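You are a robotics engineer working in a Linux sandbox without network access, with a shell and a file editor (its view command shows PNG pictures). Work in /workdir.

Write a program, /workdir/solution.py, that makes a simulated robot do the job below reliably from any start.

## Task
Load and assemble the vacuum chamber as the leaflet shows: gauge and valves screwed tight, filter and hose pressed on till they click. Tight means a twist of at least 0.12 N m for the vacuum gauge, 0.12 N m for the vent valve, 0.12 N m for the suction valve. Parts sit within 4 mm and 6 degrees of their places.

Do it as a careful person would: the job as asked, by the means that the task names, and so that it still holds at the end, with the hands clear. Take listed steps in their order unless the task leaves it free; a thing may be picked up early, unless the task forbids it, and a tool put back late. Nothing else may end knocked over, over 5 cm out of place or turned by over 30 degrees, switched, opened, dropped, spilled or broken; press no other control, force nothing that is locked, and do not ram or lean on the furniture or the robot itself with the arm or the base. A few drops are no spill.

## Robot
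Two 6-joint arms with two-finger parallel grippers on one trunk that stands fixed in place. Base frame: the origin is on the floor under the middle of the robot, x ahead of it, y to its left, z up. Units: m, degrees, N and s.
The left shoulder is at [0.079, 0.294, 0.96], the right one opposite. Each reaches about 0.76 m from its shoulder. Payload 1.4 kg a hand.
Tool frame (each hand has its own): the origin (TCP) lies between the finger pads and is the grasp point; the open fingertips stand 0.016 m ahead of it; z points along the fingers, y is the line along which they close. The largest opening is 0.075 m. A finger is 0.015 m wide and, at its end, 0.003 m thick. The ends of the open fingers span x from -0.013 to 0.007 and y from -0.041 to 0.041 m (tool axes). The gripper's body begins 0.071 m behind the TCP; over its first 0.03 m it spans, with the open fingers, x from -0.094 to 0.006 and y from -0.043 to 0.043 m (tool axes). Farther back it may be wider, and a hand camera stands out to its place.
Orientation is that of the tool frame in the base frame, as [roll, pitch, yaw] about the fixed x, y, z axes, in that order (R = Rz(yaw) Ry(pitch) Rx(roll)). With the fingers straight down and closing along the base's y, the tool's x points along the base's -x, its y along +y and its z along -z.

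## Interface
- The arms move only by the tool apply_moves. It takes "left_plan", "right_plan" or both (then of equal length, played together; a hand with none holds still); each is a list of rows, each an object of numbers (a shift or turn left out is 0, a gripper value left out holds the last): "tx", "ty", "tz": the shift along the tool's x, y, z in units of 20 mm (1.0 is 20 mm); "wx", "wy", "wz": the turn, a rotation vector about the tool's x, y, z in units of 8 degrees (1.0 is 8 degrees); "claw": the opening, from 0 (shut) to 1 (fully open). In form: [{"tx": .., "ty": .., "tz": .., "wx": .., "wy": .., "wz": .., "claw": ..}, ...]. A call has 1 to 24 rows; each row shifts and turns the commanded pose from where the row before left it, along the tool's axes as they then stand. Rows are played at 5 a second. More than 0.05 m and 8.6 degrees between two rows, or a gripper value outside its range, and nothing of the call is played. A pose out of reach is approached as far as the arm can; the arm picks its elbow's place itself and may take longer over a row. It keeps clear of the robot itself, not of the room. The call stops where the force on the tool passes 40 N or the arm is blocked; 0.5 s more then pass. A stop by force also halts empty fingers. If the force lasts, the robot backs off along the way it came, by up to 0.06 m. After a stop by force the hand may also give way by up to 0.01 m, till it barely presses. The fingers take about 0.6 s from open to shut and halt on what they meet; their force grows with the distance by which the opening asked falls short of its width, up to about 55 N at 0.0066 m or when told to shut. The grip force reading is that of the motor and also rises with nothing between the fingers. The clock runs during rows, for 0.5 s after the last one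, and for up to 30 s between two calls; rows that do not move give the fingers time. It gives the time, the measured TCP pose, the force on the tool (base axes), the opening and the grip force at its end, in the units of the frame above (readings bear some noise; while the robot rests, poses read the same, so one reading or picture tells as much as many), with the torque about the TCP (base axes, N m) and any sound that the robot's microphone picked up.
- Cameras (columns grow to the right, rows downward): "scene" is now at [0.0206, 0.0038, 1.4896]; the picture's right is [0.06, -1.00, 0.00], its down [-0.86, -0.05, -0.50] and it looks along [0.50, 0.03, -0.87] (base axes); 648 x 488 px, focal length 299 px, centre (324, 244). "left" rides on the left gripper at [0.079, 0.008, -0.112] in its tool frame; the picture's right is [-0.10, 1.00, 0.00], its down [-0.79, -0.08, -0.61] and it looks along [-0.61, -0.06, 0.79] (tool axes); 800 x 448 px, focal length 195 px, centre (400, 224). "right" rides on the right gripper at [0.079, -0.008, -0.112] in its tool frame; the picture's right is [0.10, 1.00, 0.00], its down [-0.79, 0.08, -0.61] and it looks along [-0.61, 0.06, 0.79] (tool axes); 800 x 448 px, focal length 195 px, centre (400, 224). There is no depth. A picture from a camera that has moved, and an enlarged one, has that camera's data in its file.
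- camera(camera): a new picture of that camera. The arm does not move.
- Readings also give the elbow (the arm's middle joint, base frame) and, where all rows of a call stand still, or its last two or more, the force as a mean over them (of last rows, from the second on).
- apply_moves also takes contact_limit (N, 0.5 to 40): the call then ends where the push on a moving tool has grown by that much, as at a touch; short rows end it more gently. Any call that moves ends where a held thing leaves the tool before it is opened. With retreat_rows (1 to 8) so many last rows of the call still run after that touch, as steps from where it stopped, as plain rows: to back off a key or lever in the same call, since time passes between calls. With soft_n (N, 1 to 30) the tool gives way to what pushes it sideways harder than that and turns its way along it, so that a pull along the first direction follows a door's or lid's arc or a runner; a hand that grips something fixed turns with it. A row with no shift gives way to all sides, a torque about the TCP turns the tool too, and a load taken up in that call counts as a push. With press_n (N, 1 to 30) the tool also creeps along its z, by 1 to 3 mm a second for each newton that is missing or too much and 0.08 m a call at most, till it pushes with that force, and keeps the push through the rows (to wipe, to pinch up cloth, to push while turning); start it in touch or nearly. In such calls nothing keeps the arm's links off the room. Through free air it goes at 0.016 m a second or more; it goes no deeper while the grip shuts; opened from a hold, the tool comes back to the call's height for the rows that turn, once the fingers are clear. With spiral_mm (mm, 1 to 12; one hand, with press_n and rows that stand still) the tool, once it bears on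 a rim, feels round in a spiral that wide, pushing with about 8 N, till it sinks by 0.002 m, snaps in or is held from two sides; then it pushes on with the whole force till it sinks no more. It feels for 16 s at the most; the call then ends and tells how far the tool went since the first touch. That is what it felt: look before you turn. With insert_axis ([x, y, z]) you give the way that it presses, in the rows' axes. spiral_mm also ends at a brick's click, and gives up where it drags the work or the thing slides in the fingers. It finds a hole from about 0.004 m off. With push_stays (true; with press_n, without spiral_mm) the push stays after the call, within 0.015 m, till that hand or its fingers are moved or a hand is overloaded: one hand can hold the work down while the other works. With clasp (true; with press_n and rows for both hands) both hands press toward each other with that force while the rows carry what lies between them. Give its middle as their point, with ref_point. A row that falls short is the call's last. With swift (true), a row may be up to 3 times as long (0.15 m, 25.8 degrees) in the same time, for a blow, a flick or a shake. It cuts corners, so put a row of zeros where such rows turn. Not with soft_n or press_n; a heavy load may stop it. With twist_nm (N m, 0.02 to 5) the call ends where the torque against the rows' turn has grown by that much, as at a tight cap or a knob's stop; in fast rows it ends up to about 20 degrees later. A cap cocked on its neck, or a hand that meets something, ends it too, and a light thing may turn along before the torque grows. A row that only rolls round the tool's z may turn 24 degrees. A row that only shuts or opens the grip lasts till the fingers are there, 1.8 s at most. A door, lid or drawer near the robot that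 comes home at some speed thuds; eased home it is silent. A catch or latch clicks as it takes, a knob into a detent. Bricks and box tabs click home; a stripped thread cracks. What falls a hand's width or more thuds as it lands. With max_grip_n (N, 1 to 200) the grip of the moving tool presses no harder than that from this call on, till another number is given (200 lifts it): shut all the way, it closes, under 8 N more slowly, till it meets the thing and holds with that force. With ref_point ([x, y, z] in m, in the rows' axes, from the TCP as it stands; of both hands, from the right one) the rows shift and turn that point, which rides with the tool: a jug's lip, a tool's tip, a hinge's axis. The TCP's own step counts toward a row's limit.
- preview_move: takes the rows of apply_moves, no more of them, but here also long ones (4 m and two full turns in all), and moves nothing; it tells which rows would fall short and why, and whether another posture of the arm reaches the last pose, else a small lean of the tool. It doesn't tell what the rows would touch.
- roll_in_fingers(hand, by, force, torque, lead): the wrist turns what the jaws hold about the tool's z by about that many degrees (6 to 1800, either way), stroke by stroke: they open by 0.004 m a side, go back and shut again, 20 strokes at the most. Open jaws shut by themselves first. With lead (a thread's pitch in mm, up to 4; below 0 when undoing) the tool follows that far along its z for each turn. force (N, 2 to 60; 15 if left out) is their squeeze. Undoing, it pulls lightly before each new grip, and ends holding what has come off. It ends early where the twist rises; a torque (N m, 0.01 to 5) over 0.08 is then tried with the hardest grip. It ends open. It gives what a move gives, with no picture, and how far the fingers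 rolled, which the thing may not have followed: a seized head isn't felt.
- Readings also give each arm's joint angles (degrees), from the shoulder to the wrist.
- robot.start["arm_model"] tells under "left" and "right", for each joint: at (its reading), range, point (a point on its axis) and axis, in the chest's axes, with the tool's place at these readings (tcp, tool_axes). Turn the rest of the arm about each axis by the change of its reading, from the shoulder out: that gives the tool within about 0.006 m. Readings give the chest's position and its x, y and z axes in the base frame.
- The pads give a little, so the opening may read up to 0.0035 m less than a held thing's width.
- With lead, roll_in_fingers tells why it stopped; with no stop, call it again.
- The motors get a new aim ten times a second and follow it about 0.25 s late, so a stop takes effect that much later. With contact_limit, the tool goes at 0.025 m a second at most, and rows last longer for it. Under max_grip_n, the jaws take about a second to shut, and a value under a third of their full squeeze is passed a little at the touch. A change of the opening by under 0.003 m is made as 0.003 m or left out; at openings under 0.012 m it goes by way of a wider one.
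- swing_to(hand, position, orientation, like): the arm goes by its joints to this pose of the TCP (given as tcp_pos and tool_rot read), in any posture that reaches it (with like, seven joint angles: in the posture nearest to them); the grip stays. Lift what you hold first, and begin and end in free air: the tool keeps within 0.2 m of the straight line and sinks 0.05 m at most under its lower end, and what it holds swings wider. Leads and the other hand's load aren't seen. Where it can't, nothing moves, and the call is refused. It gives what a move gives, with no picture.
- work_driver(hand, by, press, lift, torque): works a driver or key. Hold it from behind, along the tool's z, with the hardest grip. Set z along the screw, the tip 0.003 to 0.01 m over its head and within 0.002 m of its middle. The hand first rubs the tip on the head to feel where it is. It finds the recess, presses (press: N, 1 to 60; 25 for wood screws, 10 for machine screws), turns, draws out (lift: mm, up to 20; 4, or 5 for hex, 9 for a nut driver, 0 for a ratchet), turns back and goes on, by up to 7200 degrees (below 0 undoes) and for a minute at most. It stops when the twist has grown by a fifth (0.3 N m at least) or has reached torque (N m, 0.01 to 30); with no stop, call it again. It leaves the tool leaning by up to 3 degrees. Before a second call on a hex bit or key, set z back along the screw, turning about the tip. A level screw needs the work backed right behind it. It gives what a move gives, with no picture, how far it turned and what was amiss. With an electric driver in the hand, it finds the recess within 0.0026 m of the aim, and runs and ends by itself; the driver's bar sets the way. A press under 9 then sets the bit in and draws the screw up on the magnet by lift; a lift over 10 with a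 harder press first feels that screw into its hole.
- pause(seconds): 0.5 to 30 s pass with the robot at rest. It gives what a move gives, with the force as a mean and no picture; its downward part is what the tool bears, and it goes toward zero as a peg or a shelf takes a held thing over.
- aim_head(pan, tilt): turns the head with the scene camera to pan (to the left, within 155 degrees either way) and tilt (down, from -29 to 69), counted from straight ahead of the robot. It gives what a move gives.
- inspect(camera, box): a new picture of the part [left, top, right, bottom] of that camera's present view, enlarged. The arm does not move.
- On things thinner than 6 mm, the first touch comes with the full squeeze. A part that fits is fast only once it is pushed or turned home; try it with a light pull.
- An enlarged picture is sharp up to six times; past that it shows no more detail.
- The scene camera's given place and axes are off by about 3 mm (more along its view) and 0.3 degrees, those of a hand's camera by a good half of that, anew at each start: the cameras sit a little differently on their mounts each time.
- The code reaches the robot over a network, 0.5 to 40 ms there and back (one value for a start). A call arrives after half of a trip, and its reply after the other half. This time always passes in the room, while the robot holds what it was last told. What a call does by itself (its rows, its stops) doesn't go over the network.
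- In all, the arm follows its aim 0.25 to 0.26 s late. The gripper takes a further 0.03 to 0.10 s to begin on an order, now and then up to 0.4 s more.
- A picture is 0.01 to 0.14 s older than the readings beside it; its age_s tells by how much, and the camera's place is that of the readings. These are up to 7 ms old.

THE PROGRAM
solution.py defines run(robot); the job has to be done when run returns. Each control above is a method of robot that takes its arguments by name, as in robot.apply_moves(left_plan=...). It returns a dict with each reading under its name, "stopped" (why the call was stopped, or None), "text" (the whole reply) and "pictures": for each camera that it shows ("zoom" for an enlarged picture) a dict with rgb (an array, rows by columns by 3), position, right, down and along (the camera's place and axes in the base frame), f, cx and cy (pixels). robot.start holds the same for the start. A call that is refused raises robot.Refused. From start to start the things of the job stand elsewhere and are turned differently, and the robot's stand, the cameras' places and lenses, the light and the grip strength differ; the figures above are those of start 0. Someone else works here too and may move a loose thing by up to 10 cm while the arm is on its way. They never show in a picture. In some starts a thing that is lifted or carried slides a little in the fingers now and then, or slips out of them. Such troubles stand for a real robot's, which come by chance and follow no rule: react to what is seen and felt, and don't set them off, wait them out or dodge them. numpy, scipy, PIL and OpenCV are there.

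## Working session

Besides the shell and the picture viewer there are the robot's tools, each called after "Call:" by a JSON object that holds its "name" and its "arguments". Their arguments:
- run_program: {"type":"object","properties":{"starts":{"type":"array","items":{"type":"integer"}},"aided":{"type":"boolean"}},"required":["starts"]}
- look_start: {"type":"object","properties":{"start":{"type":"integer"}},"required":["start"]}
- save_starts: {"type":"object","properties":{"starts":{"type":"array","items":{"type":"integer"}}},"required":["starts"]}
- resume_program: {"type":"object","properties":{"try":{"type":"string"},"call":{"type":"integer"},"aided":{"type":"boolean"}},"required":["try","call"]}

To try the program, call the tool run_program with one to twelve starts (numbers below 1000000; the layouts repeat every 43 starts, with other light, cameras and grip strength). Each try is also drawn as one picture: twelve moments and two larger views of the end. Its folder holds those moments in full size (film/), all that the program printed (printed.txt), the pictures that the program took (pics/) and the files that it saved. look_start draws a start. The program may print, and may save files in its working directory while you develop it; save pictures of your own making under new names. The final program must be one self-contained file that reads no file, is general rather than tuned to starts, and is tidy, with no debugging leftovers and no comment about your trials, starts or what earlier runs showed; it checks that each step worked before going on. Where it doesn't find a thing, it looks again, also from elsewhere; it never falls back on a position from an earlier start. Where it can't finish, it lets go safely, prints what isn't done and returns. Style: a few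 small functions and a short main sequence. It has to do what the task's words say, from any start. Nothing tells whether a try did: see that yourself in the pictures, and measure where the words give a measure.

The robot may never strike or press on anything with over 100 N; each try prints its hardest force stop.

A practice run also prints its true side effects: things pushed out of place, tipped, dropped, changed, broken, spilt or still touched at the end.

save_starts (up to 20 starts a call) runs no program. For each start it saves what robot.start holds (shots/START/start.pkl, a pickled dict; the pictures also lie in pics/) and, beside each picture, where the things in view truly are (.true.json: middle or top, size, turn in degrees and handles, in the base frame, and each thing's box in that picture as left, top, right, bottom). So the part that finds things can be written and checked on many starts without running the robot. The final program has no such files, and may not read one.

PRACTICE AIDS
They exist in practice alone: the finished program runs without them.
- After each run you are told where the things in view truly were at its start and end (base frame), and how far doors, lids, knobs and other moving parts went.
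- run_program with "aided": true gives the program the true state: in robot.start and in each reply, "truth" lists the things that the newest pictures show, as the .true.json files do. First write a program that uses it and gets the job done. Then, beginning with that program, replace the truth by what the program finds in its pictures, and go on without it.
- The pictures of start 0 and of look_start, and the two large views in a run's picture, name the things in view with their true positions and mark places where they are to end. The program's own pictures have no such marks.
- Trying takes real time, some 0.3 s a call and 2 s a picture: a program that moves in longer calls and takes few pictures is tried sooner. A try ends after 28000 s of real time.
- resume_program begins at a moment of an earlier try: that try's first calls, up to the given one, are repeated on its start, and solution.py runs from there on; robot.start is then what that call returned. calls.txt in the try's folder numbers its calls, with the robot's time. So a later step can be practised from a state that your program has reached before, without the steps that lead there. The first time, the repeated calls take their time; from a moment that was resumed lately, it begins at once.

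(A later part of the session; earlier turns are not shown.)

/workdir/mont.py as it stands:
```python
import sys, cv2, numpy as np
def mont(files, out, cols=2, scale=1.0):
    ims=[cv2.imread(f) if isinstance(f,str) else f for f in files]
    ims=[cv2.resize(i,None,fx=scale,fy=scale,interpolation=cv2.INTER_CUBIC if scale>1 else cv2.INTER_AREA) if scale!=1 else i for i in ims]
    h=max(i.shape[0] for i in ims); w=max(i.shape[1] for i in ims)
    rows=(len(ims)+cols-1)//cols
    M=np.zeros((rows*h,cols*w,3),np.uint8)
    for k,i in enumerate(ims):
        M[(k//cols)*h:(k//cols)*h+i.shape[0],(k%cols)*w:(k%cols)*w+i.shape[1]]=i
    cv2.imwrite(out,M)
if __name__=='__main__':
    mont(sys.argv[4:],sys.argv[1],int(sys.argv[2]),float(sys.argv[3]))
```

Call:
{"name": "run_program", "arguments": {"starts": [0]}}

```text
start 0: the program ran to its end; ended at 40 s after 51 calls; force stops 0; side effects: none; picture: runs/005_start0/film.png
truly, at the start (base frame, m): chamber pot middle [0.442, 0.027, 0.782], turned -92.0 degrees; cup carrier middle [0.348, 0.217, 0.774], turned 102.0 degrees; silicone cup middle [0.383, 0.438, 0.769], turned 147.0 degrees; silicone cup middle [0.309, -0.06, 0.769], turned 124.0 degrees; rim gasket middle [0.567, 0.249, 0.747], turned -91.0 degrees; chamber lid middle [0.377, -0.215, 0.76], turned 85.0 degrees; vacuum gauge middle [0.621, 0.072, 0.764], turned -149.0 degrees; vent valve middle [0.636, -0.146, 0.75], turned -26.0 degrees; suction valve middle [0.614, -0.382, 0.756], turned -19.0 degrees; air filter middle [0.519, -0.394, 0.749], turned 116.0 degrees; hose coupler middle [0.433, 0.371, 0.757], turned 164.0 degrees; vacuum hose middle [0.551, 0.272, 0.758]; fittings holder middle [0.564, -0.257, 0.752], turned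 -92.0 degrees
truly, at the end (base frame, m): chamber pot middle [0.442, 0.027, 0.782], turned -92.0 degrees; cup carrier middle [0.348, 0.217, 0.774], turned 102.0 degrees; silicone cup middle [0.383, 0.438, 0.769], turned 147.0 degrees; silicone cup middle [0.309, -0.06, 0.769], turned 124.0 degrees; rim gasket middle [0.567, 0.249, 0.747], turned -91.0 degrees; chamber lid middle [0.377, -0.215, 0.76], turned 85.0 degrees; vacuum gauge middle [0.621, 0.072, 0.764], turned -149.0 degrees; vent valve middle [0.636, -0.146, 0.75], turned -26.0 degrees; suction valve middle [0.614, -0.382, 0.756], turned -19.0 degrees; air filter middle [0.519, -0.394, 0.749], turned 116.0 degrees; hose coupler middle [0.433, 0.371, 0.757], turned 164.0 degrees; vacuum hose middle [0.551, 0.272, 0.758]; fittings holder middle [0.564, -0.257, 0.752], turned -92.0 degrees
x+1 real 0.66 t 34.5 [0.3439, 0.206, 0.9914] [179.8, 0.8, -180.0] [1.2, -0.5, 0.2] 0.075 None []
x+1 real 0.57 t 35.2 [0.3432, 0.2065, 0.9909] [179.8, 0.6, 179.9] [1.2, -0.9, 1.1] 0.075 None []
x+1 real 0.67 t 35.9 [0.3422, 0.2069, 0.9899] [179.7, 0.4, 179.9] [1.6, -0.3, 1.9] 0.075 None []
x+1 real 0.64 t 36.6 [0.3413, 0.2071, 0.9894] [179.7, 0.2, 179.9] [2.1, -0.4, 0.4] 0.075 None []
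x+1 real 1.01 t 37.4 [0.3401, 0.2068, 0.9883] [179.6, 0.1, 179.9] [2.8, -0.3, 1.5] 0.075 None []
0.21868157386779785 {'stopped': None, 'text': 'left hand would fall short: row 1 (row 1: joint 4 at its end (1 is at the shoulder); short by 0.514 m and 0.0 degrees; no clear posture reaches the last pose from here)', 'left hand would fall short': 'row 1 (row 1: joint 4 at its end (1 is at the shoulder); short by 0.514 m and 0.0 degrees; no clear posture reaches the last pose from here)', 'pictures': {}}
0.7975225448608398 taken ['stopped', 'text', 'taken', 'pictures']
1.026073694229126 time_s: 38.9
left_tcp_pos: [0.34, 0.2068, 0.9883]
left_tool_rot: [179.6, 0.1, 179.9]
left_wrist_force: [1.7, 0.0, 0.5]
left_mean force: [2.35, -0.04, 0.97]
left_moment: [0.0, 0.06, 0.0]
left_width: 0.075
left_grip_force: 0.0
left_joint angles: [16.3, 14.4, 0.0, 86.4, 79.2, 90.4, 16.2]
left_elbow: [0.1417, 0.2761, 1.216]
right_tcp_pos: [0.2914, -0.4136, 0.9721]
right_tool_rot: [-179.3, -0.5, 179.8]
right_wrist_force: [-0.1, -0.6, -0.3]
right_mean force: [0.19, 0.15, 0.16]
right_moment: [0.0, -0.04, -0.02]
right_width: 0.075
right_grip_force: 0.1
right_joint angles: [-22.0, 5.9, 0.0, 100.3, 74.0, 90.8, -21.8]
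right_elbow: [0.1038, -0.3179, 1.2229]
chest position: [0.0, -0.0001, 0.9601]
chest axes: [[1.0, 0.0, 0.0], [0.0, 1.0, 0.0], [0.0, 0.0, 1.0]]
head pan, tilt: [3.3, 60.0]
0.8674790859222412 time_s: 40.0
left_tcp_pos: [0.34, 0.2068, 0.9883]
left_tool_rot: [179.6, 0.1, 179.9]
left_wrist_force: [2.0, -0.1, 0.3]
left_moment: [-0.02, 0.06, -0.05]
left_width: 0.075
left_grip_force: 0.0
left_joint angles: [16.3, 14.3, 0.0, 86.4, 79.2, 90.4, 16.2]
left_elbow: [0.1417, 0.2761, 1.216]
right_tcp_pos: [0.2914, -0.4136, 0.9721]
right_tool_rot: [-179.3, -0.5, 179.8]
right_wrist_force: [0.3, -0.9, -0.1]
right_moment: [-0.02, -0.03, 0.03]
right_width: 0.075
right_grip_force: 0.0
right_joint angles: [-22.0, 5.9, 0.0, 100.3, 74.0, 90.8, -21.8]
right_elbow: [0.1038, -0.3179, 1.2229]
chest position: [0.0, -0.0001, 0.9601]
chest axes: [[1.0, 0.0, 0.0], [0.0, 1.0, 0.0], [0.0, 0.0, 1.0]]
head pan, tilt: [0.0, 61.9] []
```

```bash
cd /workdir; d=$(ls -d runs/* | tail -1); cat $d/printed.txt; ls $d/pics | wc -l
```

```text
/workdir/runs/005_start0 True 2
zero real 1.10 t 1.1 [0.3393, 0.2064, 0.9749] [179.8, 0.7, -180.0] [0.8, 1.0, -0.3] 0.075 None []
time_s: 1.1
left_tcp_pos: [0.3393, 0.2064, 0.9749]
left_tool_rot: [179.8, 0.7, -180.0]
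left_wrist_force: [0.8, 1.0, -0.3]
left_mean force: [0.08, 0.33, -0.01]
left_moment: [-0.01, 0.04, -0.01]
left_width: 0.075
left_grip_force: 0.0
left_joint angles: [16.3, 13.5, 0.0, 90.5, 75.4, 90.4, 16.4]
left_elbow: [0.138, 0.277, 1.217]
right_tcp_pos: [0.2915, -0.4136, 0.9721]
right_tool_rot: [-179.3, -0.5, 179.9]
right_wrist_force: [-0.4, 0.0, -0.5]
right_mean force: [0.06, -0.1, -0.03]
right_moment: [-0.01, 0.03, -0.01]
right_width: 0.075
right_grip_force: 0.0
right_joint angles: [-22.0, 5.9, 0.0, 100.3, 74.0, 90.8, -21.8]
right_elbow: [0.1038, -0.3179, 1.2229]
left joints allow a turn about the tool's z of: [140.0, -100.0]
chest position: [0.0, -0.0001, 0.9601]
chest axes: [[1.0, 0.0, 0.0], [0.0, 1.0, 0.0], [0.0, 0.0, 1.0]]
head pan, tilt: [3.3, 60.0]
['stopped', 'text', 'time_s', 'left_tcp_pos', 'left_tool_rot', 'left_wrist_force', 'left_mean force', 'left_moment', 'left_width', 'left_grip_force', 'left_joint angles', 'left_elbow', 'right_tcp_pos', 'right_tool_rot', 'right_wrist_force', 'right_mean force', 'right_moment', 'right_width', 'right_grip_force', 'right_joint angles', 'right_elbow', "left joints allow a turn about the tool's z of", 'chest position', 'chest axes', 'head pan, tilt', 'pictures']
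zero real 0.94 t 2.3 [0.3393, 0.2064, 0.9749] [179.8, 0.7, -180.0] [0.6, 0.7, 0.5] 0.075 None []
up50 real 1.38 t 3.8 [0.3414, 0.2057, 1.0246] [-179.8, 2.0, -180.0] [-2.8, 1.7, -2.1] 0.075 None []
zero real 0.92 t 4.9 [0.3415, 0.2056, 1.0246] [-179.8, 2.0, -180.0] [-2.3, 0.4, -1.1] 0.075 None []
zero real 0.95 t 6.0 [0.3415, 0.2056, 1.0246] [-179.8, 2.0, -180.0] [-2.4, 2.0, -1.6] 0.075 None []
down50 real 2.00 t 7.5 [0.3391, 0.2061, 0.9744] [179.7, 0.4, 180.0] [1.6, 0.0, 1.0] 0.075 None []
zero real 0.92 t 8.7 [0.339, 0.2061, 0.9744] [179.7, 0.3, 180.0] [1.8, -0.4, 1.1] 0.075 None []
up1 real 0.77 t 9.4 [0.3388, 0.2063, 0.9744] [179.7, 0.3, 180.0] [0.1, -0.2, 0.7] 0.075 None []
up1 real 0.69 t 10.1 [0.3374, 0.2063, 0.9747] [179.6, 0.0, -180.0] [-1.7, 0.7, -2.5] 0.075 None []
up1 real 0.63 t 10.8 [0.3375, 0.2065, 0.9768] [179.6, 0.0, -180.0] [-0.3, 0.0, -1.2] 0.075 None []
up1 real 0.64 t 11.5 [0.3379, 0.2063, 0.9789] [179.6, 0.1, -180.0] [0.1, 0.6, -1.3] 0.075 None []
up1 real 1.21 t 12.2 [0.3379, 0.2066, 0.982] [179.6, 0.1, -180.0] [-0.9, 0.2, -1.0] 0.075 None []
up1 real 0.53 t 13.0 [0.3377, 0.2073, 0.9841] [179.6, 0.1, -179.9] [-0.3, -0.1, -1.7] 0.075 None []
up1 real 0.74 t 13.7 [0.3378, 0.2066, 0.9854] [179.6, 0.1, -180.0] [-1.3, 0.2, -1.1] 0.075 None []
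up1 real 0.69 t 14.4 [0.3382, 0.2065, 0.9879] [179.6, 0.2, 180.0] [-2.3, 1.5, -2.6] 0.075 None []
y1 real 0.62 t 15.1 [0.3386, 0.2071, 0.9881] [179.7, 0.3, -179.9] [1.3, -0.4, 0.3] 0.075 None []
y1 real 0.67 t 15.8 [0.3386, 0.2075, 0.988] [179.7, 0.2, -179.9] [-1.3, 0.0, -1.0] 0.075 None []
y1 real 0.65 t 16.6 [0.3388, 0.2077, 0.9884] [179.7, 0.2, -179.9] [0.0, -0.5, -0.7] 0.075 None []
y1 real 1.25 t 17.3 [0.3389, 0.2081, 0.9884] [179.7, 0.3, -179.9] [1.2, -0.5, 0.3] 0.075 None []
y1 real 0.62 t 18.0 [0.339, 0.2092, 0.9883] [179.7, 0.3, -179.9] [0.3, -0.7, 0.0] 0.075 None []
y1 real 0.58 t 18.7 [0.3392, 0.2107, 0.9884] [179.6, 0.3, -179.9] [2.4, -1.3, -0.6] 0.075 None []
y1 real 0.63 t 19.4 [0.3397, 0.2112, 0.9881] [179.6, 0.3, -179.9] [1.0, -1.1, 0.0] 0.075 None []
y1 real 0.65 t 20.1 [0.3398, 0.2114, 0.9884] [179.7, 0.3, -179.9] [1.8, -1.1, -0.1] 0.075 None []
y-1 real 0.66 t 20.9 [0.3398, 0.2114, 0.9884] [179.7, 0.3, -179.9] [1.6, -1.1, 1.5] 0.075 None []
y-1 real 0.70 t 21.6 [0.3398, 0.2113, 0.9884] [179.7, 0.3, -179.9] [2.3, -0.6, 0.7] 0.075 None []
y-1 real 1.15 t 22.3 [0.3397, 0.2108, 0.9884] [179.7, 0.3, -180.0] [1.8, -0.6, 0.0] 0.075 None []
y-1 real 0.65 t 23.0 [0.339, 0.2105, 0.9885] [179.6, 0.2, 179.9] [1.0, -1.1, -1.1] 0.075 None []
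y-1 real 0.51 t 23.7 [0.339, 0.2097, 0.9884] [179.7, 0.3, 179.9] [0.0, 0.9, -1.2] 0.075 None []
y-1 real 0.79 t 24.4 [0.3389, 0.2093, 0.9884] [179.7, 0.3, 179.9] [-0.1, 0.2, -0.6] 0.075 None []
y-1 real 0.59 t 25.2 [0.3386, 0.2089, 0.9886] [179.7, 0.3, 179.9] [-1.0, -0.1, -1.3] 0.075 None []
y-1 real 0.66 t 25.9 [0.3383, 0.2076, 0.9886] [179.7, 0.3, 179.9] [-0.7, 0.6, -1.9] 0.075 None []
x-1 real 0.61 t 26.6 [0.3388, 0.2071, 0.9895] [179.7, 0.4, 179.9] [-2.9, 0.9, -1.6] 0.075 None []
x-1 real 1.23 t 27.3 [0.3392, 0.2074, 0.9894] [179.7, 0.4, 180.0] [-2.7, 0.5, -1.8] 0.075 None []
x-1 real 0.68 t 28.0 [0.3392, 0.2074, 0.9895] [179.7, 0.5, 180.0] [-1.1, 1.6, -1.2] 0.075 None []
x-1 real 0.57 t 28.8 [0.3414, 0.207, 0.9914] [179.8, 0.9, -180.0] [-1.8, 0.3, -1.7] 0.075 None []
x-1 real 0.51 t 29.5 [0.3423, 0.2068, 0.9906] [179.8, 0.9, -180.0] [-3.5, 1.6, -2.2] 0.075 None []
x-1 real 0.71 t 30.2 [0.3429, 0.2067, 0.9912] [179.8, 0.9, -180.0] [-1.6, 0.7, -1.6] 0.075 None []
x-1 real 0.67 t 30.9 [0.3442, 0.2065, 0.9914] [179.9, 0.9, -180.0] [-5.7, 1.3, -1.6] 0.075 None []
x-1 real 0.55 t 31.6 [0.3443, 0.2066, 0.9913] [179.8, 0.9, -179.9] [-2.9, 0.6, -1.0] 0.075 None []
x+1 real 1.09 t 32.4 [0.3443, 0.2066, 0.9913] [179.8, 0.9, -179.9] [-2.1, 0.4, -1.8] 0.075 None []
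x+1 real 0.63 t 33.1 [0.3442, 0.2065, 0.9914] [179.8, 0.9, -180.0] [-1.3, 0.5, 0.3] 0.075 None []
x+1 real 0.60 t 33.8 [0.3439, 0.2064, 0.9915] [179.8, 0.8, -180.0] [-1.1, 0.0, -0.8] 0.075 None []
x+1 real 0.66 t 34.5 [0.3439, 0.206, 0.9914] [179.8, 0.8, -180.0] [1.2, -0.5, 0.2] 0.075 None []
x+1 real 0.57 t 35.2 [0.3432, 0.2065, 0.9909] [179.8, 0.6, 179.9] [1.2, -0.9, 1.1] 0.075 None []
x+1 real 0.67 t 35.9 [0.3422, 0.2069, 0.9899] [179.7, 0.4, 179.9] [1.6, -0.3, 1.9] 0.075 None []
x+1 real 0.64 t 36.6 [0.3413, 0.2071, 0.9894] [179.7, 0.2, 179.9] [2.1, -0.4, 0.4] 0.075 None []
x+1 real 1.01 t 37.4 [0.3401, 0.2068, 0.9883] [179.6, 0.1, 179.9] [2.8, -0.3, 1.5] 0.075 None []
0.21868157386779785 {'stopped': None, 'text': 'left hand would fall short: row 1 (row 1: joint 4 at its end (1 is at the shoulder); short by 0.514 m and 0.0 degrees; no clear posture reaches the last pose from here)', 'left hand would fall short': 'row 1 (row 1: joint 4 at its end (1 is at the shoulder); short by 0.514 m and 0.0 degrees; no clear posture reaches the last pose from here)', 'pictures': {}}
0.7975225448608398 taken ['stopped', 'text', 'taken', 'pictures']
1.026073694229126 time_s: 38.9
left_tcp_pos: [0.34, 0.2068, 0.9883]
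left_tool_rot: [179.6, 0.1, 179.9]
left_wrist_force: [1.7, 0.0, 0.5]
left_mean force: [2.35, -0.04, 0.97]
left_moment: [0.0, 0.06, 0.0]
left_width: 0.075
left_grip_force: 0.0
left_joint angles: [16.3, 14.4, 0.0, 86.4, 79.2, 90.4, 16.2]
left_elbow: [0.1417, 0.2761, 1.216]
right_tcp_pos: [0.2914, -0.4136, 0.9721]
right_tool_rot: [-179.3, -0.5, 179.8]
right_wrist_force: [-0.1, -0.6, -0.3]
right_mean force: [0.19, 0.15, 0.16]
right_moment: [0.0, -0.04, -0.02]
right_width: 0.075
right_grip_force: 0.1
right_joint angles: [-22.0, 5.9, 0.0, 100.3, 74.0, 90.8, -21.8]
right_elbow: [0.1038, -0.3179, 1.2229]
chest position: [0.0, -0.0001, 0.9601]
chest axes: [[1.0, 0.0, 0.0], [0.0, 1.0, 0.0], [0.0, 0.0, 1.0]]
head pan, tilt: [3.3, 60.0]
0.8674790859222412 time_s: 40.0
left_tcp_pos: [0.34, 0.2068, 0.9883]
left_tool_rot: [179.6, 0.1, 179.9]
left_wrist_force: [2.0, -0.1, 0.3]
left_moment: [-0.02, 0.06, -0.05]
left_width: 0.075
left_grip_force: 0.0
left_joint angles: [16.3, 14.3, 0.0, 86.4, 79.2, 90.4, 16.2]
left_elbow: [0.1417, 0.2761, 1.216]
right_tcp_pos: [0.2914, -0.4136, 0.9721]
right_tool_rot: [-179.3, -0.5, 179.8]
right_wrist_force: [0.3, -0.9, -0.1]
right_moment: [-0.02, -0.03, 0.03]
right_width: 0.075
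right_grip_force: 0.0
right_joint angles: [-22.0, 5.9, 0.0, 100.3, 74.0, 90.8, -21.8]
right_elbow: [0.1038, -0.3179, 1.2229]
chest position: [0.0, -0.0001, 0.9601]
chest axes: [[1.0, 0.0, 0.0], [0.0, 1.0, 0.0], [0.0, 0.0, 1.0]]
head pan, tilt: [0.0, 61.9] []
8
```

```bash
cd /workdir; cat > t2.py <<'EOF'
import pickle,numpy as np
np.set_printoptions(precision=4,suppress=True,linewidth=160)
from scipy.spatial.transform import Rotation as Rot
for s in (0,1,5,8):
  S=pickle.load(open(f'shots/{s}/start.pkl','rb'))
  print(s,S['head pan, tilt'],S['chest position'],[ (c,S['pictures'][c]['f']) for c in S['pictures']], S['pictures']['scene']['position'])
  for h in ('left','right'):
    m=S['arm_model'][h]
    P=np.array(m['point']);A=np.array(m['axis']);at=np.array(m['at'])
    tcp=np.array(m['tcp']);T=np.array(m['tool_axes'])
    # bring to reference q=[0,0,0,90,0,90,0]
    ref=np.array([0,0,0,90,90,90,0.])
    for j in range(7):
        if j==2: continue
        R=Rot.from_rotvec(A[j]*np.radians(ref[j]-at[j])).as_matrix()
        for k in range(j+1,7):
            P[k]=P[j]+R@(P[k]-P[j]);A[k]=R@A[k]
        tcp=P[j]+R@(tcp-P[j]);T=T@R.T
    if s==0: print(h,np.c_[P,A],tcp,T)
    else: print(h,P[[3,4,5,6]].ravel(),tcp)
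    p=S['pictures'][h]; Rt=Rot.from_euler('xyz',S[h+'_tool_rot'],degrees=True).as_matrix()
    print('  cam in tool',Rt.T@(p['position']-np.array(S[h+'_tcp_pos'])),Rt.T@p['right'],Rt.T@p['along'], 'tcp diff',np.array(m['tcp'])+S['chest position']-S[h+'_tcp_pos'])
EOF
python3 t2.py
```

```text
0 [3.3, 60.0] [0.0, -0.0001, 0.9601] [('scene', 298.7), ('right', 195.4), ('left', 195.4)] [0.0206 0.0038 1.4896]
left [[ 0.06    0.3    -0.0409  0.      0.     -1.    ]
 [ 0.08    0.2999 -0.     -0.      1.      0.    ]
 [ 0.08    0.2999 -0.      0.      0.      0.    ]
 [ 0.08    0.3     0.264  -0.      1.      0.    ]
 [ 0.325   0.3     0.324  -0.      1.      0.    ]
 [ 0.3645  0.3     0.25    1.      0.      0.0001]
 [ 0.3251  0.3     0.2147 -0.0002  0.      1.    ]] [0.281  0.3    0.0837] [[-1.      0.     -0.0002]
 [-0.0001  1.     -0.    ]
 [ 0.0002 -0.     -1.    ]]
  cam in tool [ 0.079   0.0068 -0.1131] [-0.097   0.9953  0.0007] [-0.6081 -0.0599  0.7916] tcp diff [-0.0004 -0.0001  0.0003]
right [[ 0.06   -0.3    -0.0409  0.      0.      1.    ]
 [ 0.0801 -0.3     0.      0.0001  1.      0.    ]
 [ 0.0801 -0.3     0.      0.      0.      0.    ]
 [ 0.0799 -0.3     0.264   0.0001  1.     -0.    ]
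 [ 0.325  -0.3     0.324   0.0001  1.     -0.    ]
 [ 0.3644 -0.3     0.2501 -1.      0.0001 -0.0001]
 [ 0.325  -0.3     0.2147  0.0001 -0.0001 -1.    ]] [ 0.281  -0.3     0.0837] [[-1.      0.0001 -0.    ]
 [ 0.0001  1.     -0.0001]
 [ 0.0001 -0.0001 -1.    ]]
  cam in tool [ 0.079  -0.0074 -0.1127] [0.0986 0.9951 0.0013] [-0.6088  0.0593  0.7912] tcp diff [0.0002 0.0001 0.    ]
1 [1.1, 60.9] [0.0001, 0.0, 0.9601] [('scene', 336.6), ('right', 195.4), ('left', 195.4)] [0.0196 0.0013 1.4885]
left [0.08   0.3    0.264  0.325  0.3    0.324  0.3645 0.3    0.25   0.325  0.3001 0.2147] [0.281  0.3001 0.0837]
  cam in tool [ 0.0791  0.0091 -0.1132] [-0.0972  0.9953 -0.0003] [-0.6102 -0.0594  0.7901] tcp diff [0.0004 0.0002 0.0001]
right [ 0.08   -0.3     0.264   0.325  -0.3     0.324   0.3645 -0.3     0.25    0.325  -0.3     0.2147] [ 0.2811 -0.3     0.0837]
  cam in tool [ 0.0781 -0.0081 -0.1131] [0.099  0.9951 0.0004] [-0.6095  0.0604  0.7905] tcp diff [0.0003 0.     0.0002]
5 [-17.9, 64.6] [0.0001, 0.0001, 0.96] [('scene', 307.0), ('right', 195.4), ('left', 195.4)] [ 0.0123 -0.0188  1.4845]
left [0.0801 0.3    0.264  0.3251 0.3    0.324  0.3645 0.2999 0.25   0.325  0.3001 0.2147] [0.281  0.3    0.0837]
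  cam in tool [ 0.0801  0.0077 -0.1127] [-0.0981  0.9952 -0.0014] [-0.6099 -0.059   0.7903] tcp diff [ 0.0001  0.0002 -0.0002]
right [ 0.08   -0.3     0.264   0.325  -0.2999  0.324   0.3646 -0.3     0.25    0.3251 -0.3     0.2147] [ 0.281  -0.3     0.0837]
  cam in tool [ 0.0789 -0.0073 -0.1127] [ 0.0974  0.9953 -0.0008] [-0.6101  0.0604  0.7901] tcp diff [0.     0.0001 0.    ]
8 [2.8, 54.3] [-0.0, 0.0, 0.9598] [('scene', 296.3), ('right', 195.4), ('left', 195.4)] [0.0268 0.0035 1.4966]
left [0.08   0.3    0.264  0.325  0.3    0.324  0.3645 0.3    0.25   0.325  0.3    0.2147] [0.281  0.3    0.0837]
  cam in tool [ 0.08    0.0071 -0.1127] [-0.0966  0.9953  0.0007] [-0.6106 -0.0598  0.7897] tcp diff [ 0.      0.     -0.0004]
right [ 0.08   -0.3     0.2641  0.325  -0.3     0.324   0.3645 -0.3     0.25    0.325  -0.3     0.2147] [ 0.281  -0.3     0.0837]
  cam in tool [ 0.0785 -0.0074 -0.1128] [0.0979 0.9952 0.0012] [-0.6095  0.059   0.7906] tcp diff [ 0.0001 -0.0001 -0.0003]
```

```bash
mkdir -p /workdir/src; cd /workdir; cat > src/a_base.py <<'EOF'
"""Loads and assembles the vacuum chamber as its leaflet shows."""
import cv2
import numpy as np
from scipy import ndimage
from scipy.optimize import least_squares
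from scipy.spatial.transform import Rotation

UP = np.array([0.0, 0.0, 1.0])
SIDE = {'left': 1.0, 'right': -1.0}


class Trouble(Exception):
    """A step did not work."""


# ---------------------------------------------------------------- geometry

def unit(v):
    v = np.asarray(v, float)
    return v / (np.linalg.norm(v, axis=-1, keepdims=True) + 1e-12)


def length(v):
    return float(np.linalg.norm(v))


def flat(v):
    return np.array([v[0], v[1], 0.0])


def heading(degrees):
    return np.array([np.cos(np.radians(degrees)), np.sin(np.radians(degrees)), 0.0])


def bearing(v):
    return float(np.degrees(np.arctan2(v[1], v[0])))


def wrap(degrees, period=360.0):
    return (degrees + period / 2) % period - period / 2


def angle(a, b):
    return float(np.degrees(np.arccos(np.clip(unit(a) @ unit(b), -1, 1))))


def rot(vector):
    return cv2.Rodrigues(np.array(vector, float))[0]


def turn(axis, degrees):
    return rot(unit(axis) * np.radians(degrees))


def rotvec(R):
    return Rotation.from_matrix(R).as_rotvec()


def align(a, b):
    """The shortest turn that takes direction a to direction b."""
    axis = np.cross(unit(a), unit(b))
    return turn(axis if length(axis) > 1e-9 else np.cross(a, [0.6, 0.8, 0.1]), angle(a, b))


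def frame(R=None, p=(0, 0, 0)):
    T = np.eye(4)
    T[:3, :3] = np.eye(3) if R is None else R
    T[:3, 3] = p
    return T


def inv(T):
    return frame(T[:3, :3].T, -T[:3, :3].T @ T[:3, 3])


def carry(T, points):
    return np.asarray(points) @ T[:3, :3].T + T[:3, 3]


def shifted(T, by):
    return frame(T[:3, :3], T[:3, 3] + by)


def blend(A, B, t):
    return frame(A[:3, :3] @ rot(t * rotvec(A[:3, :3].T @ B[:3, :3])), A[:3, 3] + t * (B[:3, 3] - A[:3, 3]))


def gap(A, B):
    """Distance (m) and angle (degrees) between two poses."""
    return length(A[:3, 3] - B[:3, 3]), np.degrees(length(rotvec(A[:3, :3].T @ B[:3, :3])))


def tool_down(p, yaw=0.0, pitch=0.0):
    """Fingers down; at yaw 0 the hand camera is toward the robot, and pitch lowers it."""
    return frame(turn(UP, yaw) @ turn([0, 1, 0], 180 - pitch), p)


# ---------------------------------------------------------------- kinematics

JOINT_AXES = np.array([[0, 0, 1], [0, 1, 0], [0, 1, 0], [0, 1, 0], [-1, 0, 0], [0, 0, -1]], float)
JOINT_POINTS = np.array([[0, 0, -0.0409], [0.02, 0, 0], [0.02, 0, 0.264], [0.265, 0, 0.324],
                         [0.265, 0, 0.25], [0.265, 0, 0.2147]])
JOINT_ZERO = np.array([0, 0, 90, 90, 90, 0.0])
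JOINT_RANGE = np.array([[-148, 148], [-88, 118], [2, 175], [-88, 88], [2, 178], [-118, 118.0]])
WRIST_IN_TOOL = np.array([-0.044, 0.0, -0.1663])


def shoulder(hand):
    return np.array([0.06, 0.3 * SIDE[hand], 0.96])


def mirrored(hand, q):
    """Joint angles as the right arm counts them."""
    return np.array([-q[0], q[1], q[2], q[3], 180 - q[4], -q[5]]) if hand == 'left' else np.array(q, float)


def chain(hand, q):
    """Tool pose, joint points and joint axes at the angles q (counted as for the right arm)."""
    T, points, axes = frame(p=shoulder(hand)), [], []
    for axis, point, value in zip(JOINT_AXES, JOINT_POINTS, q - JOINT_ZERO):
        points.append(carry(T, point))
        axes.append(T[:3, :3] @ axis)
        R = turn(axis, value)
        T = T @ frame(R, point - R @ point)
    return T @ tool_down([0.221, 0, 0.0837]), np.array(points), np.array(axes)


def solve_arm(hand, T):
    """Joint angles for a tool pose, or None if it is too far."""
    wrist = carry(T, WRIST_IN_TOOL) - shoulder(hand)
    swing = bearing(wrist)
    R = turn(UP, -swing) @ T[:3, :3]
    z = R[:, 2]
    pitch = np.arctan2(-z[0], -z[2])
    side = -np.degrees(np.arcsin(np.clip(z[1], -1, 1)))
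    rest = (turn([0, 1, 0], np.degrees(pitch)) @ turn([-1, 0, 0], side)).T @ R @ turn([0, 1, 0], 180)
    x, h = np.hypot(*wrist[:2]) - 0.02 + 0.074 * np.sin(pitch), wrist[2] + 0.074 * np.cos(pitch)
    upper, fore, reach = 0.264, np.hypot(0.245, 0.06), np.hypot(x, h)
    if not abs(upper - fore) + 0.01 < reach < upper + fore - 0.002:
        return None
    lift = np.degrees(np.arctan2(x, h) - np.arccos((upper ** 2 + reach ** 2 - fore ** 2) / (2 * upper * reach)))
    elbow = np.degrees(np.arccos((reach ** 2 - upper ** 2 - fore ** 2) / (2 * upper * fore)) + np.arctan2(0.06, 0.245))
    return np.array([swing, lift, elbow, np.degrees(pitch) - lift - elbow + 180, 90 + side, -bearing(rest[:, 0])])


def joint_room(q):
    """Degrees that the tightest joint has left."""
    return -99.0 if q is None else float(np.minimum(q - JOINT_RANGE[:, 0], JOINT_RANGE[:, 1] - q).min())
EOF
cat > t3.py <<'EOF'
import sys; sys.path.insert(0,'src')
from a_base import *
import pickle
np.set_printoptions(precision=4,suppress=True,linewidth=160)
for s in (0,5):
  S=pickle.load(open(f'shots/{s}/start.pkl','rb'))
  for h in SIDE:
    q=mirrored(h,np.delete(S[h+'_joint angles'],2))
    T=frame(Rotation.from_euler('xyz',S[h+'_tool_rot'],degrees=True).as_matrix(),S[h+'_tcp_pos'])
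    print(q,solve_arm(h,T),gap(chain(h,q)[0],T))
for i in range(5):
    q=np.array([0,20,90,40,90,0])+np.random.uniform(-1,1,6)*[60,30,40,40,70,110]
    print(solve_arm('left',chain('left',q)[0])-q)
EOF
python3 t3.py
python3 - <<'EOF'
import cv2,numpy as np,sys
sys.path.insert(0,'/workdir')
from mont import mont
mont([cv2.convertScaleAbs(cv2.imread(f'/workdir/shots/{s}/pics/000_left.png')[170:330,280:560],alpha=1.8) for s in range(8)],'/workdir/v/a.png',4,1.5)
EOF
```

```text
[-16.4  13.5  90.5  75.4  89.6 -16.4] [-16.3716  13.54    90.4349  75.4098  89.6108 -16.3707] (0.0002846232128790409, np.float64(0.018373037357415987))
[-22.    5.9 100.3  74.   90.8 -21.8] [-22.0285   5.8598 100.3141  74.0671  90.7429 -21.8296] (0.00038106110192476564, np.float64(0.07065717091965992))
[-43.5  15.6  88.   76.2  90.4 -43.4] [-43.5063  15.6797  87.8443  76.2738  90.3593 -43.4073] (0.00042732287996389645, np.float64(0.04073308567468561))
[18.  16.  87.7 77.  90.2 18. ] [18.0135 16.0931 87.6072 76.9936 90.1961 17.9126] (0.0004323035437386122, np.float64(0.1011399354139778))
[ 0. -0.  0. -0. -0. -0.]
[-0. -0.  0. -0. -0. -0.]
[-0. -0.  0.  0. -0.  0.]
[-0. -0.  0. -0. -0.  0.]
[-0. -0.  0. -0. -0. -0.]
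```

```bash
cd /workdir; python3 - <<'EOF'
import pickle,numpy as np
for s in range(32):
  S=pickle.load(open(f'shots/{s}/start.pkl','rb'))
  print(s,S['left_tcp_pos'],S['right_tcp_pos'],S['head pan, tilt'],S['pictures']['scene']['f'],S['pictures']['scene']['rgb'].shape[:2],S['pictures']['scene']['rgb'][150:300,200:450].mean((0,1)).round())
EOF
python3 mont.py v/b.png 2 1 shots/8/pics/000_left.png shots/8/pics/000_right.png shots/24/pics/000_left.png shots/24/pics/000_right.png
```

```text
0 [0.3393, 0.2062, 0.9749] [0.2914, -0.4136, 0.9721] [3.3, 60.0] 298.7 (488, 648) [ 99. 104. 103.]
1 [0.3009, 0.1465, 0.9744] [0.309, -0.1248, 0.9749] [1.1, 60.9] 336.6 (488, 648) [90. 95. 96.]
2 [0.256, 0.0876, 1.0065] [0.3003, -0.1475, 0.9747] [-7.9, 63.1] 242.9 (488, 648) [ 99. 100.  98.]
3 [0.285, 0.1721, 1.0267] [0.3197, -0.0911, 0.9744] [4.7, 65.0] 302.9 (488, 648) [87. 92. 92.]
4 [0.3075, 0.2468, 0.9738] [0.2971, -0.4052, 0.9717] [10.1, 63.9] 330.7 (488, 648) [118. 125. 121.]
5 [0.2651, 0.0622, 0.975] [0.3419, -0.1947, 0.9741] [-17.9, 64.6] 307.0 (488, 648) [102. 104. 108.]
6 [0.3063, 0.1339, 0.9743] [0.3377, -0.2049, 0.9742] [-12.0, 63.9] 326.6 (488, 648) [120. 126. 127.]
7 [0.2878, 0.2691, 1.0191] [0.3038, -0.3907, 0.9727] [10.9, 65.3] 333.4 (488, 648) [127. 130. 124.]
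8 [0.2495, 0.4779, 1.0067] [0.2736, -0.4479, 0.9731] [2.8, 54.3] 296.3 (488, 648) [121. 127. 138.]
9 [0.2481, 0.1117, 1.0196] [0.2737, -0.4451, 0.9724] [0.5, 65.8] 296.1 (488, 648) [106. 109. 109.]
10 [0.3222, 0.0928, 0.9754] [0.2996, -0.1478, 1.0004] [-7.8, 66.6] 253.8 (488, 648) [91. 95. 95.]
11 [0.336, 0.2099, 0.9747] [0.2938, -0.4092, 0.9718] [15.9, 54.9] 319.0 (488, 648) [117. 119. 116.]
12 [0.3267, 0.3675, 0.9739] [0.3074, -0.3793, 0.9702] [21.8, 64.2] 270.9 (488, 648) [142. 140. 135.]
13 [0.2924, 0.1598, 0.9739] [0.2791, -0.4403, 0.9987] [4.3, 68.8] 254.2 (488, 648) [125. 131. 130.]
14 [0.3144, 0.2404, 0.974] [0.2959, -0.4062, 0.9731] [14.9, 65.8] 278.4 (488, 648) [105. 107. 105.]
15 [0.2621, 0.0726, 0.9754] [0.3001, -0.1469, 0.9748] [-3.2, 64.8] 320.9 (488, 648) [79. 86. 85.]
16 [0.3165, 0.1044, 0.9751] [0.3052, -0.1317, 1.0055] [-6.5, 61.2] 285.0 (488, 648) [102. 104.  99.]
17 [0.3233, 0.2235, 0.9734] [0.2907, -0.4184, 0.9724] [3.7, 61.9] 273.3 (488, 648) [111. 113. 112.]
18 [0.3582, 0.217, 0.9751] [0.287, -0.4234, 0.9716] [-0.6, 61.1] 305.0 (488, 648) [109. 112. 108.]
19 [0.3134, 0.2381, 1.0165] [0.2991, -0.3976, 0.9924] [13.5, 58.3] 326.7 (488, 648) [106. 111. 111.]
20 [0.2682, 0.0541, 1.0084] [0.3321, -0.2126, 0.9748] [-3.0, 63.7] 256.5 (488, 648) [109. 106. 100.]
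21 [0.2877, 0.1674, 1.0241] [0.3102, -0.1203, 0.9746] [0.0, 59.7] 248.8 (488, 648) [100. 108. 114.]
22 [0.2933, 0.1607, 0.9746] [0.2831, -0.4328, 0.9705] [-1.6, 60.3] 249.0 (488, 648) [117. 123. 130.]
23 [0.3095, 0.1298, 0.9748] [0.2735, -0.4427, 0.9722] [-2.4, 62.2] 253.7 (488, 648) [112. 118. 123.]
24 [0.3121, 0.1209, 0.975] [0.2634, -0.4582, 0.9732] [-12.7, 65.9] 279.6 (488, 648) [93. 94. 92.]
25 [0.3027, 0.2514, 0.9744] [0.2953, -0.4097, 0.971] [19.2, 67.7] 290.0 (488, 648) [101. 107. 109.]
26 [0.2626, 0.078, 1.02] [0.3426, -0.1981, 0.9745] [-10.5, 66.7] 295.1 (488, 648) [100.  98.  88.]
27 [0.2815, 0.1772, 1.0108] [0.2932, -0.4097, 0.9713] [2.3, 61.2] 249.4 (488, 648) [117. 125. 118.]
28 [0.2465, 0.1148, 1.0261] [0.2802, -0.4354, 0.9704] [2.3, 60.5] 243.3 (488, 648) [119. 116. 111.]
29 [0.3275, 0.2192, 1.0013] [0.2843, -0.4321, 0.9991] [-0.7, 62.0] 329.3 (488, 648) [110. 117. 115.]
30 [0.3638, 0.2172, 0.975] [0.3144, -0.1024, 0.9742] [7.2, 61.5] 256.7 (488, 648) [92. 92. 90.]
31 [0.2667, 0.0619, 0.9749] [0.3118, -0.243, 1.0041] [-9.8, 64.4] 268.1 (488, 648) [115. 121. 125.]
```

View /workdir/v/b.png

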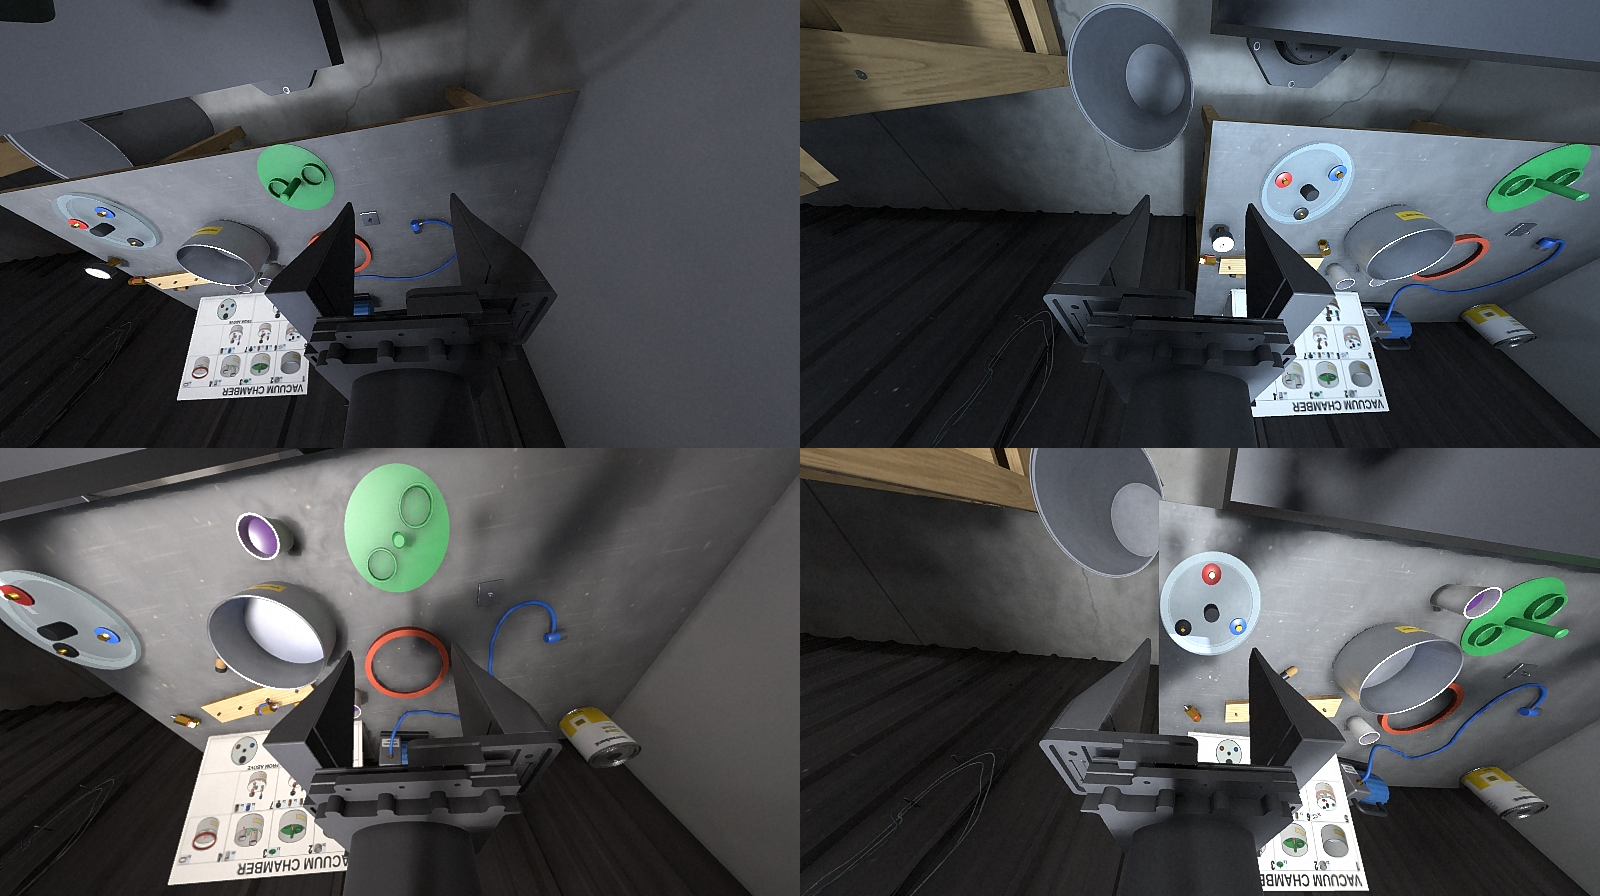

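```bash
cd /workdir; cat > src/b_motion.py <<'EOF'
from a_base import *


# ---------------------------------------------------------------- motion

class Arm:
    """One arm: its readings, and the pose it has been told to take."""

    def __init__(self, robot, hand):
        self.robot, self.hand = robot, hand
        self.note(robot.start)
        self.aim = self.read

    def note(self, reply):
        get = lambda name: reply[f'{self.hand}_{name}']
        self.read = frame(Rotation.from_euler('xyz', get('tool_rot'), degrees=True).as_matrix(), get('tcp_pos'))
        self.q = mirrored(self.hand, np.delete(get('joint angles'), 2))
        self.width, self.force = get('width'), np.array(get('wrist_force'))
        self.reply = reply

    def rows(self, poses, claw=None):
        rows, last = [], self.aim
        for T in poses:
            step = inv(last) @ T
            values = np.r_[step[:3, 3] / 0.02, np.degrees(rotvec(step[:3, :3])) / 8]
            rows.append(dict(zip(('tx', 'ty', 'tz', 'wx', 'wy', 'wz'), values.round(5).tolist())))
            if claw is not None:
                rows[-1]['claw'] = float(np.clip(claw / 0.075, 0, 1))
            last = T
        return rows

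    def play(self, poses, claw=None, **options):
        """Takes the aim through these poses; tells why it was stopped, if it was."""
        for k in range(0, len(poses), 24):
            self.note(self.robot.apply_moves(**{self.hand + '_plan': self.rows(poses[k:k + 24], claw)}, **options))
            if self.reply['stopped'] or 'press_n' in options or 'soft_n' in options:
                self.aim = self.read
                return self.reply['stopped']
            self.aim = poses[k:k + 24][-1]

    def line(self, A, B, step=0.04):
        """Poses along a straight line, turning the way that the joints allow."""
        qa, qb = solve_arm(self.hand, A), solve_arm(self.hand, B)
        distance, degrees = gap(A, B)
        if degrees < 40 or qa is None or qb is None:
            n = max(1, int(np.ceil(max(distance / step, degrees / 8))))
            return [blend(A, B, t) for t in np.arange(1, n + 1) / n]
        n = int(np.ceil(max(distance / step, degrees / 8)))
        while True:
            poses = [frame(chain(self.hand, qa + t * (qb - qa))[0][:3, :3], blend(A, B, t)[:3, 3]) for t in np.arange(n + 1) / n]
            if max(gap(a, b)[1] for a, b in zip(poses, poses[1:])) < 8.4:
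                return poses[1:]
            n += 1

    def through(self, *stations, claw=None, step=0.04, **options):
        poses = [self.aim]
        for T in stations:
            poses += self.line(poses[-1], T, step)
        return self.play(poses[1:], claw, **options)
EOF
cat > src/dev.py <<'EOF'
"""development helpers: logging proxy"""
import pickle, time, numpy as np
np.set_printoptions(precision=4,suppress=True,linewidth=170)
class Log:
    def __init__(self, robot):
        self._r=robot; self.start=robot.start; self.Refused=robot.Refused; self.n=0; self.npic=0
        self.f=open('log.pkl','wb'); self.tag=''
        self._dump('start',{},robot.start)
    def _dump(self,name,k,r):
        c={a:b for a,b in r.items() if a!='pictures'}
        c['pictures']={a:{x:y for x,y in b.items() if x!='rgb'} for a,b in r.get('pictures',{}).items()}
        pickle.dump(dict(n=self.n,call=name,args=k,reply=c,npic=self.npic,tag=self.tag,real=time.time()),self.f); self.f.flush()
    def __getattr__(self,name):
        fn=getattr(self._r,name)
        def call(**k):
            r=fn(**k); self.n+=1
            if r.get('pictures'): self.npic+=1
            self._dump(name,k,r); return r
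        return call
def load(path):
    out=[]
    with open(path+'/log.pkl','rb') as f:
        while True:
            try: out.append(pickle.load(f))
            except EOFError: return out
EOF
cat > solution.py <<'EOF'
import sys; sys.path.insert(0,'/workdir/src')
from b_motion import *
from dev import *
def proj(p,X):
    d=np.array(X)-p['position']; return np.array([p['cx']+p['f']*(d@p['right'])/(d@p['along']),p['cy']+p['f']*(d@p['down'])/(d@p['along'])])
def run(robot):
    robot=Log(robot)
    truth={t['name']+str(i):t for i,t in enumerate(robot.start['truth'])}
    A={h:Arm(robot,h) for h in SIDE}
    park={h:tool_down([0.17,0.56*SIDE[h],1.03],yaw=60*SIDE[h]) for h in SIDE}
    for h in SIDE:
        print(solve_arm(h,park[h])); print(A[h].through(shifted(A[h].aim,[0,0,0.05]),park[h]),gap(A[h].read,park[h]))
    robot.aim_head(pan=0,tilt=60)
    p=robot.camera(camera='scene')['pictures']['scene']
    for n,t in truth.items():
        u,v=proj(p,t['centre']); robot.tag=n
        if 'hose' in n and 'coupler' not in n: continue
        robot.inspect(camera='scene',box=[int(u-54),int(v-41),int(u+54),int(v+40)])
    for h,c in (('right',[0.42,-0.15]),('left',[0.42,0.15])):
        a=A[h]; s=SIDE[h]
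        for (dx,dy,z,yaw,pitch) in [(0,0,.95,0,0),(0.1,0,.92,0,0),(-0.1,0,.92,0,0),(0,0.12,.92,0,0),(0,-0.15,.92,0,0),(0,0,.92,70,0),(0,0,.92,-70,0),(0,0,.92,0,-20),(0,0,.92,0,30),(0.1,0,.95,0,60),(0,0,.95,-70*s,50),(0,0,.95,70*s,-40),(0,0,.95,0,0)]:
            T=tool_down([c[0]+dx,c[1]+dy*s,z],yaw,pitch)
            q=solve_arm(h,T)
            if joint_room(q)<1: print('skip',q); continue
            st=a.through(T); robot.tag=h
            print(h,st,q,a.q-q,(a.read-T)[:3,3]*1000,a.force)
            robot.camera(camera=h)
        a.through(park[h])
EOF
```

```text
(no output)
```

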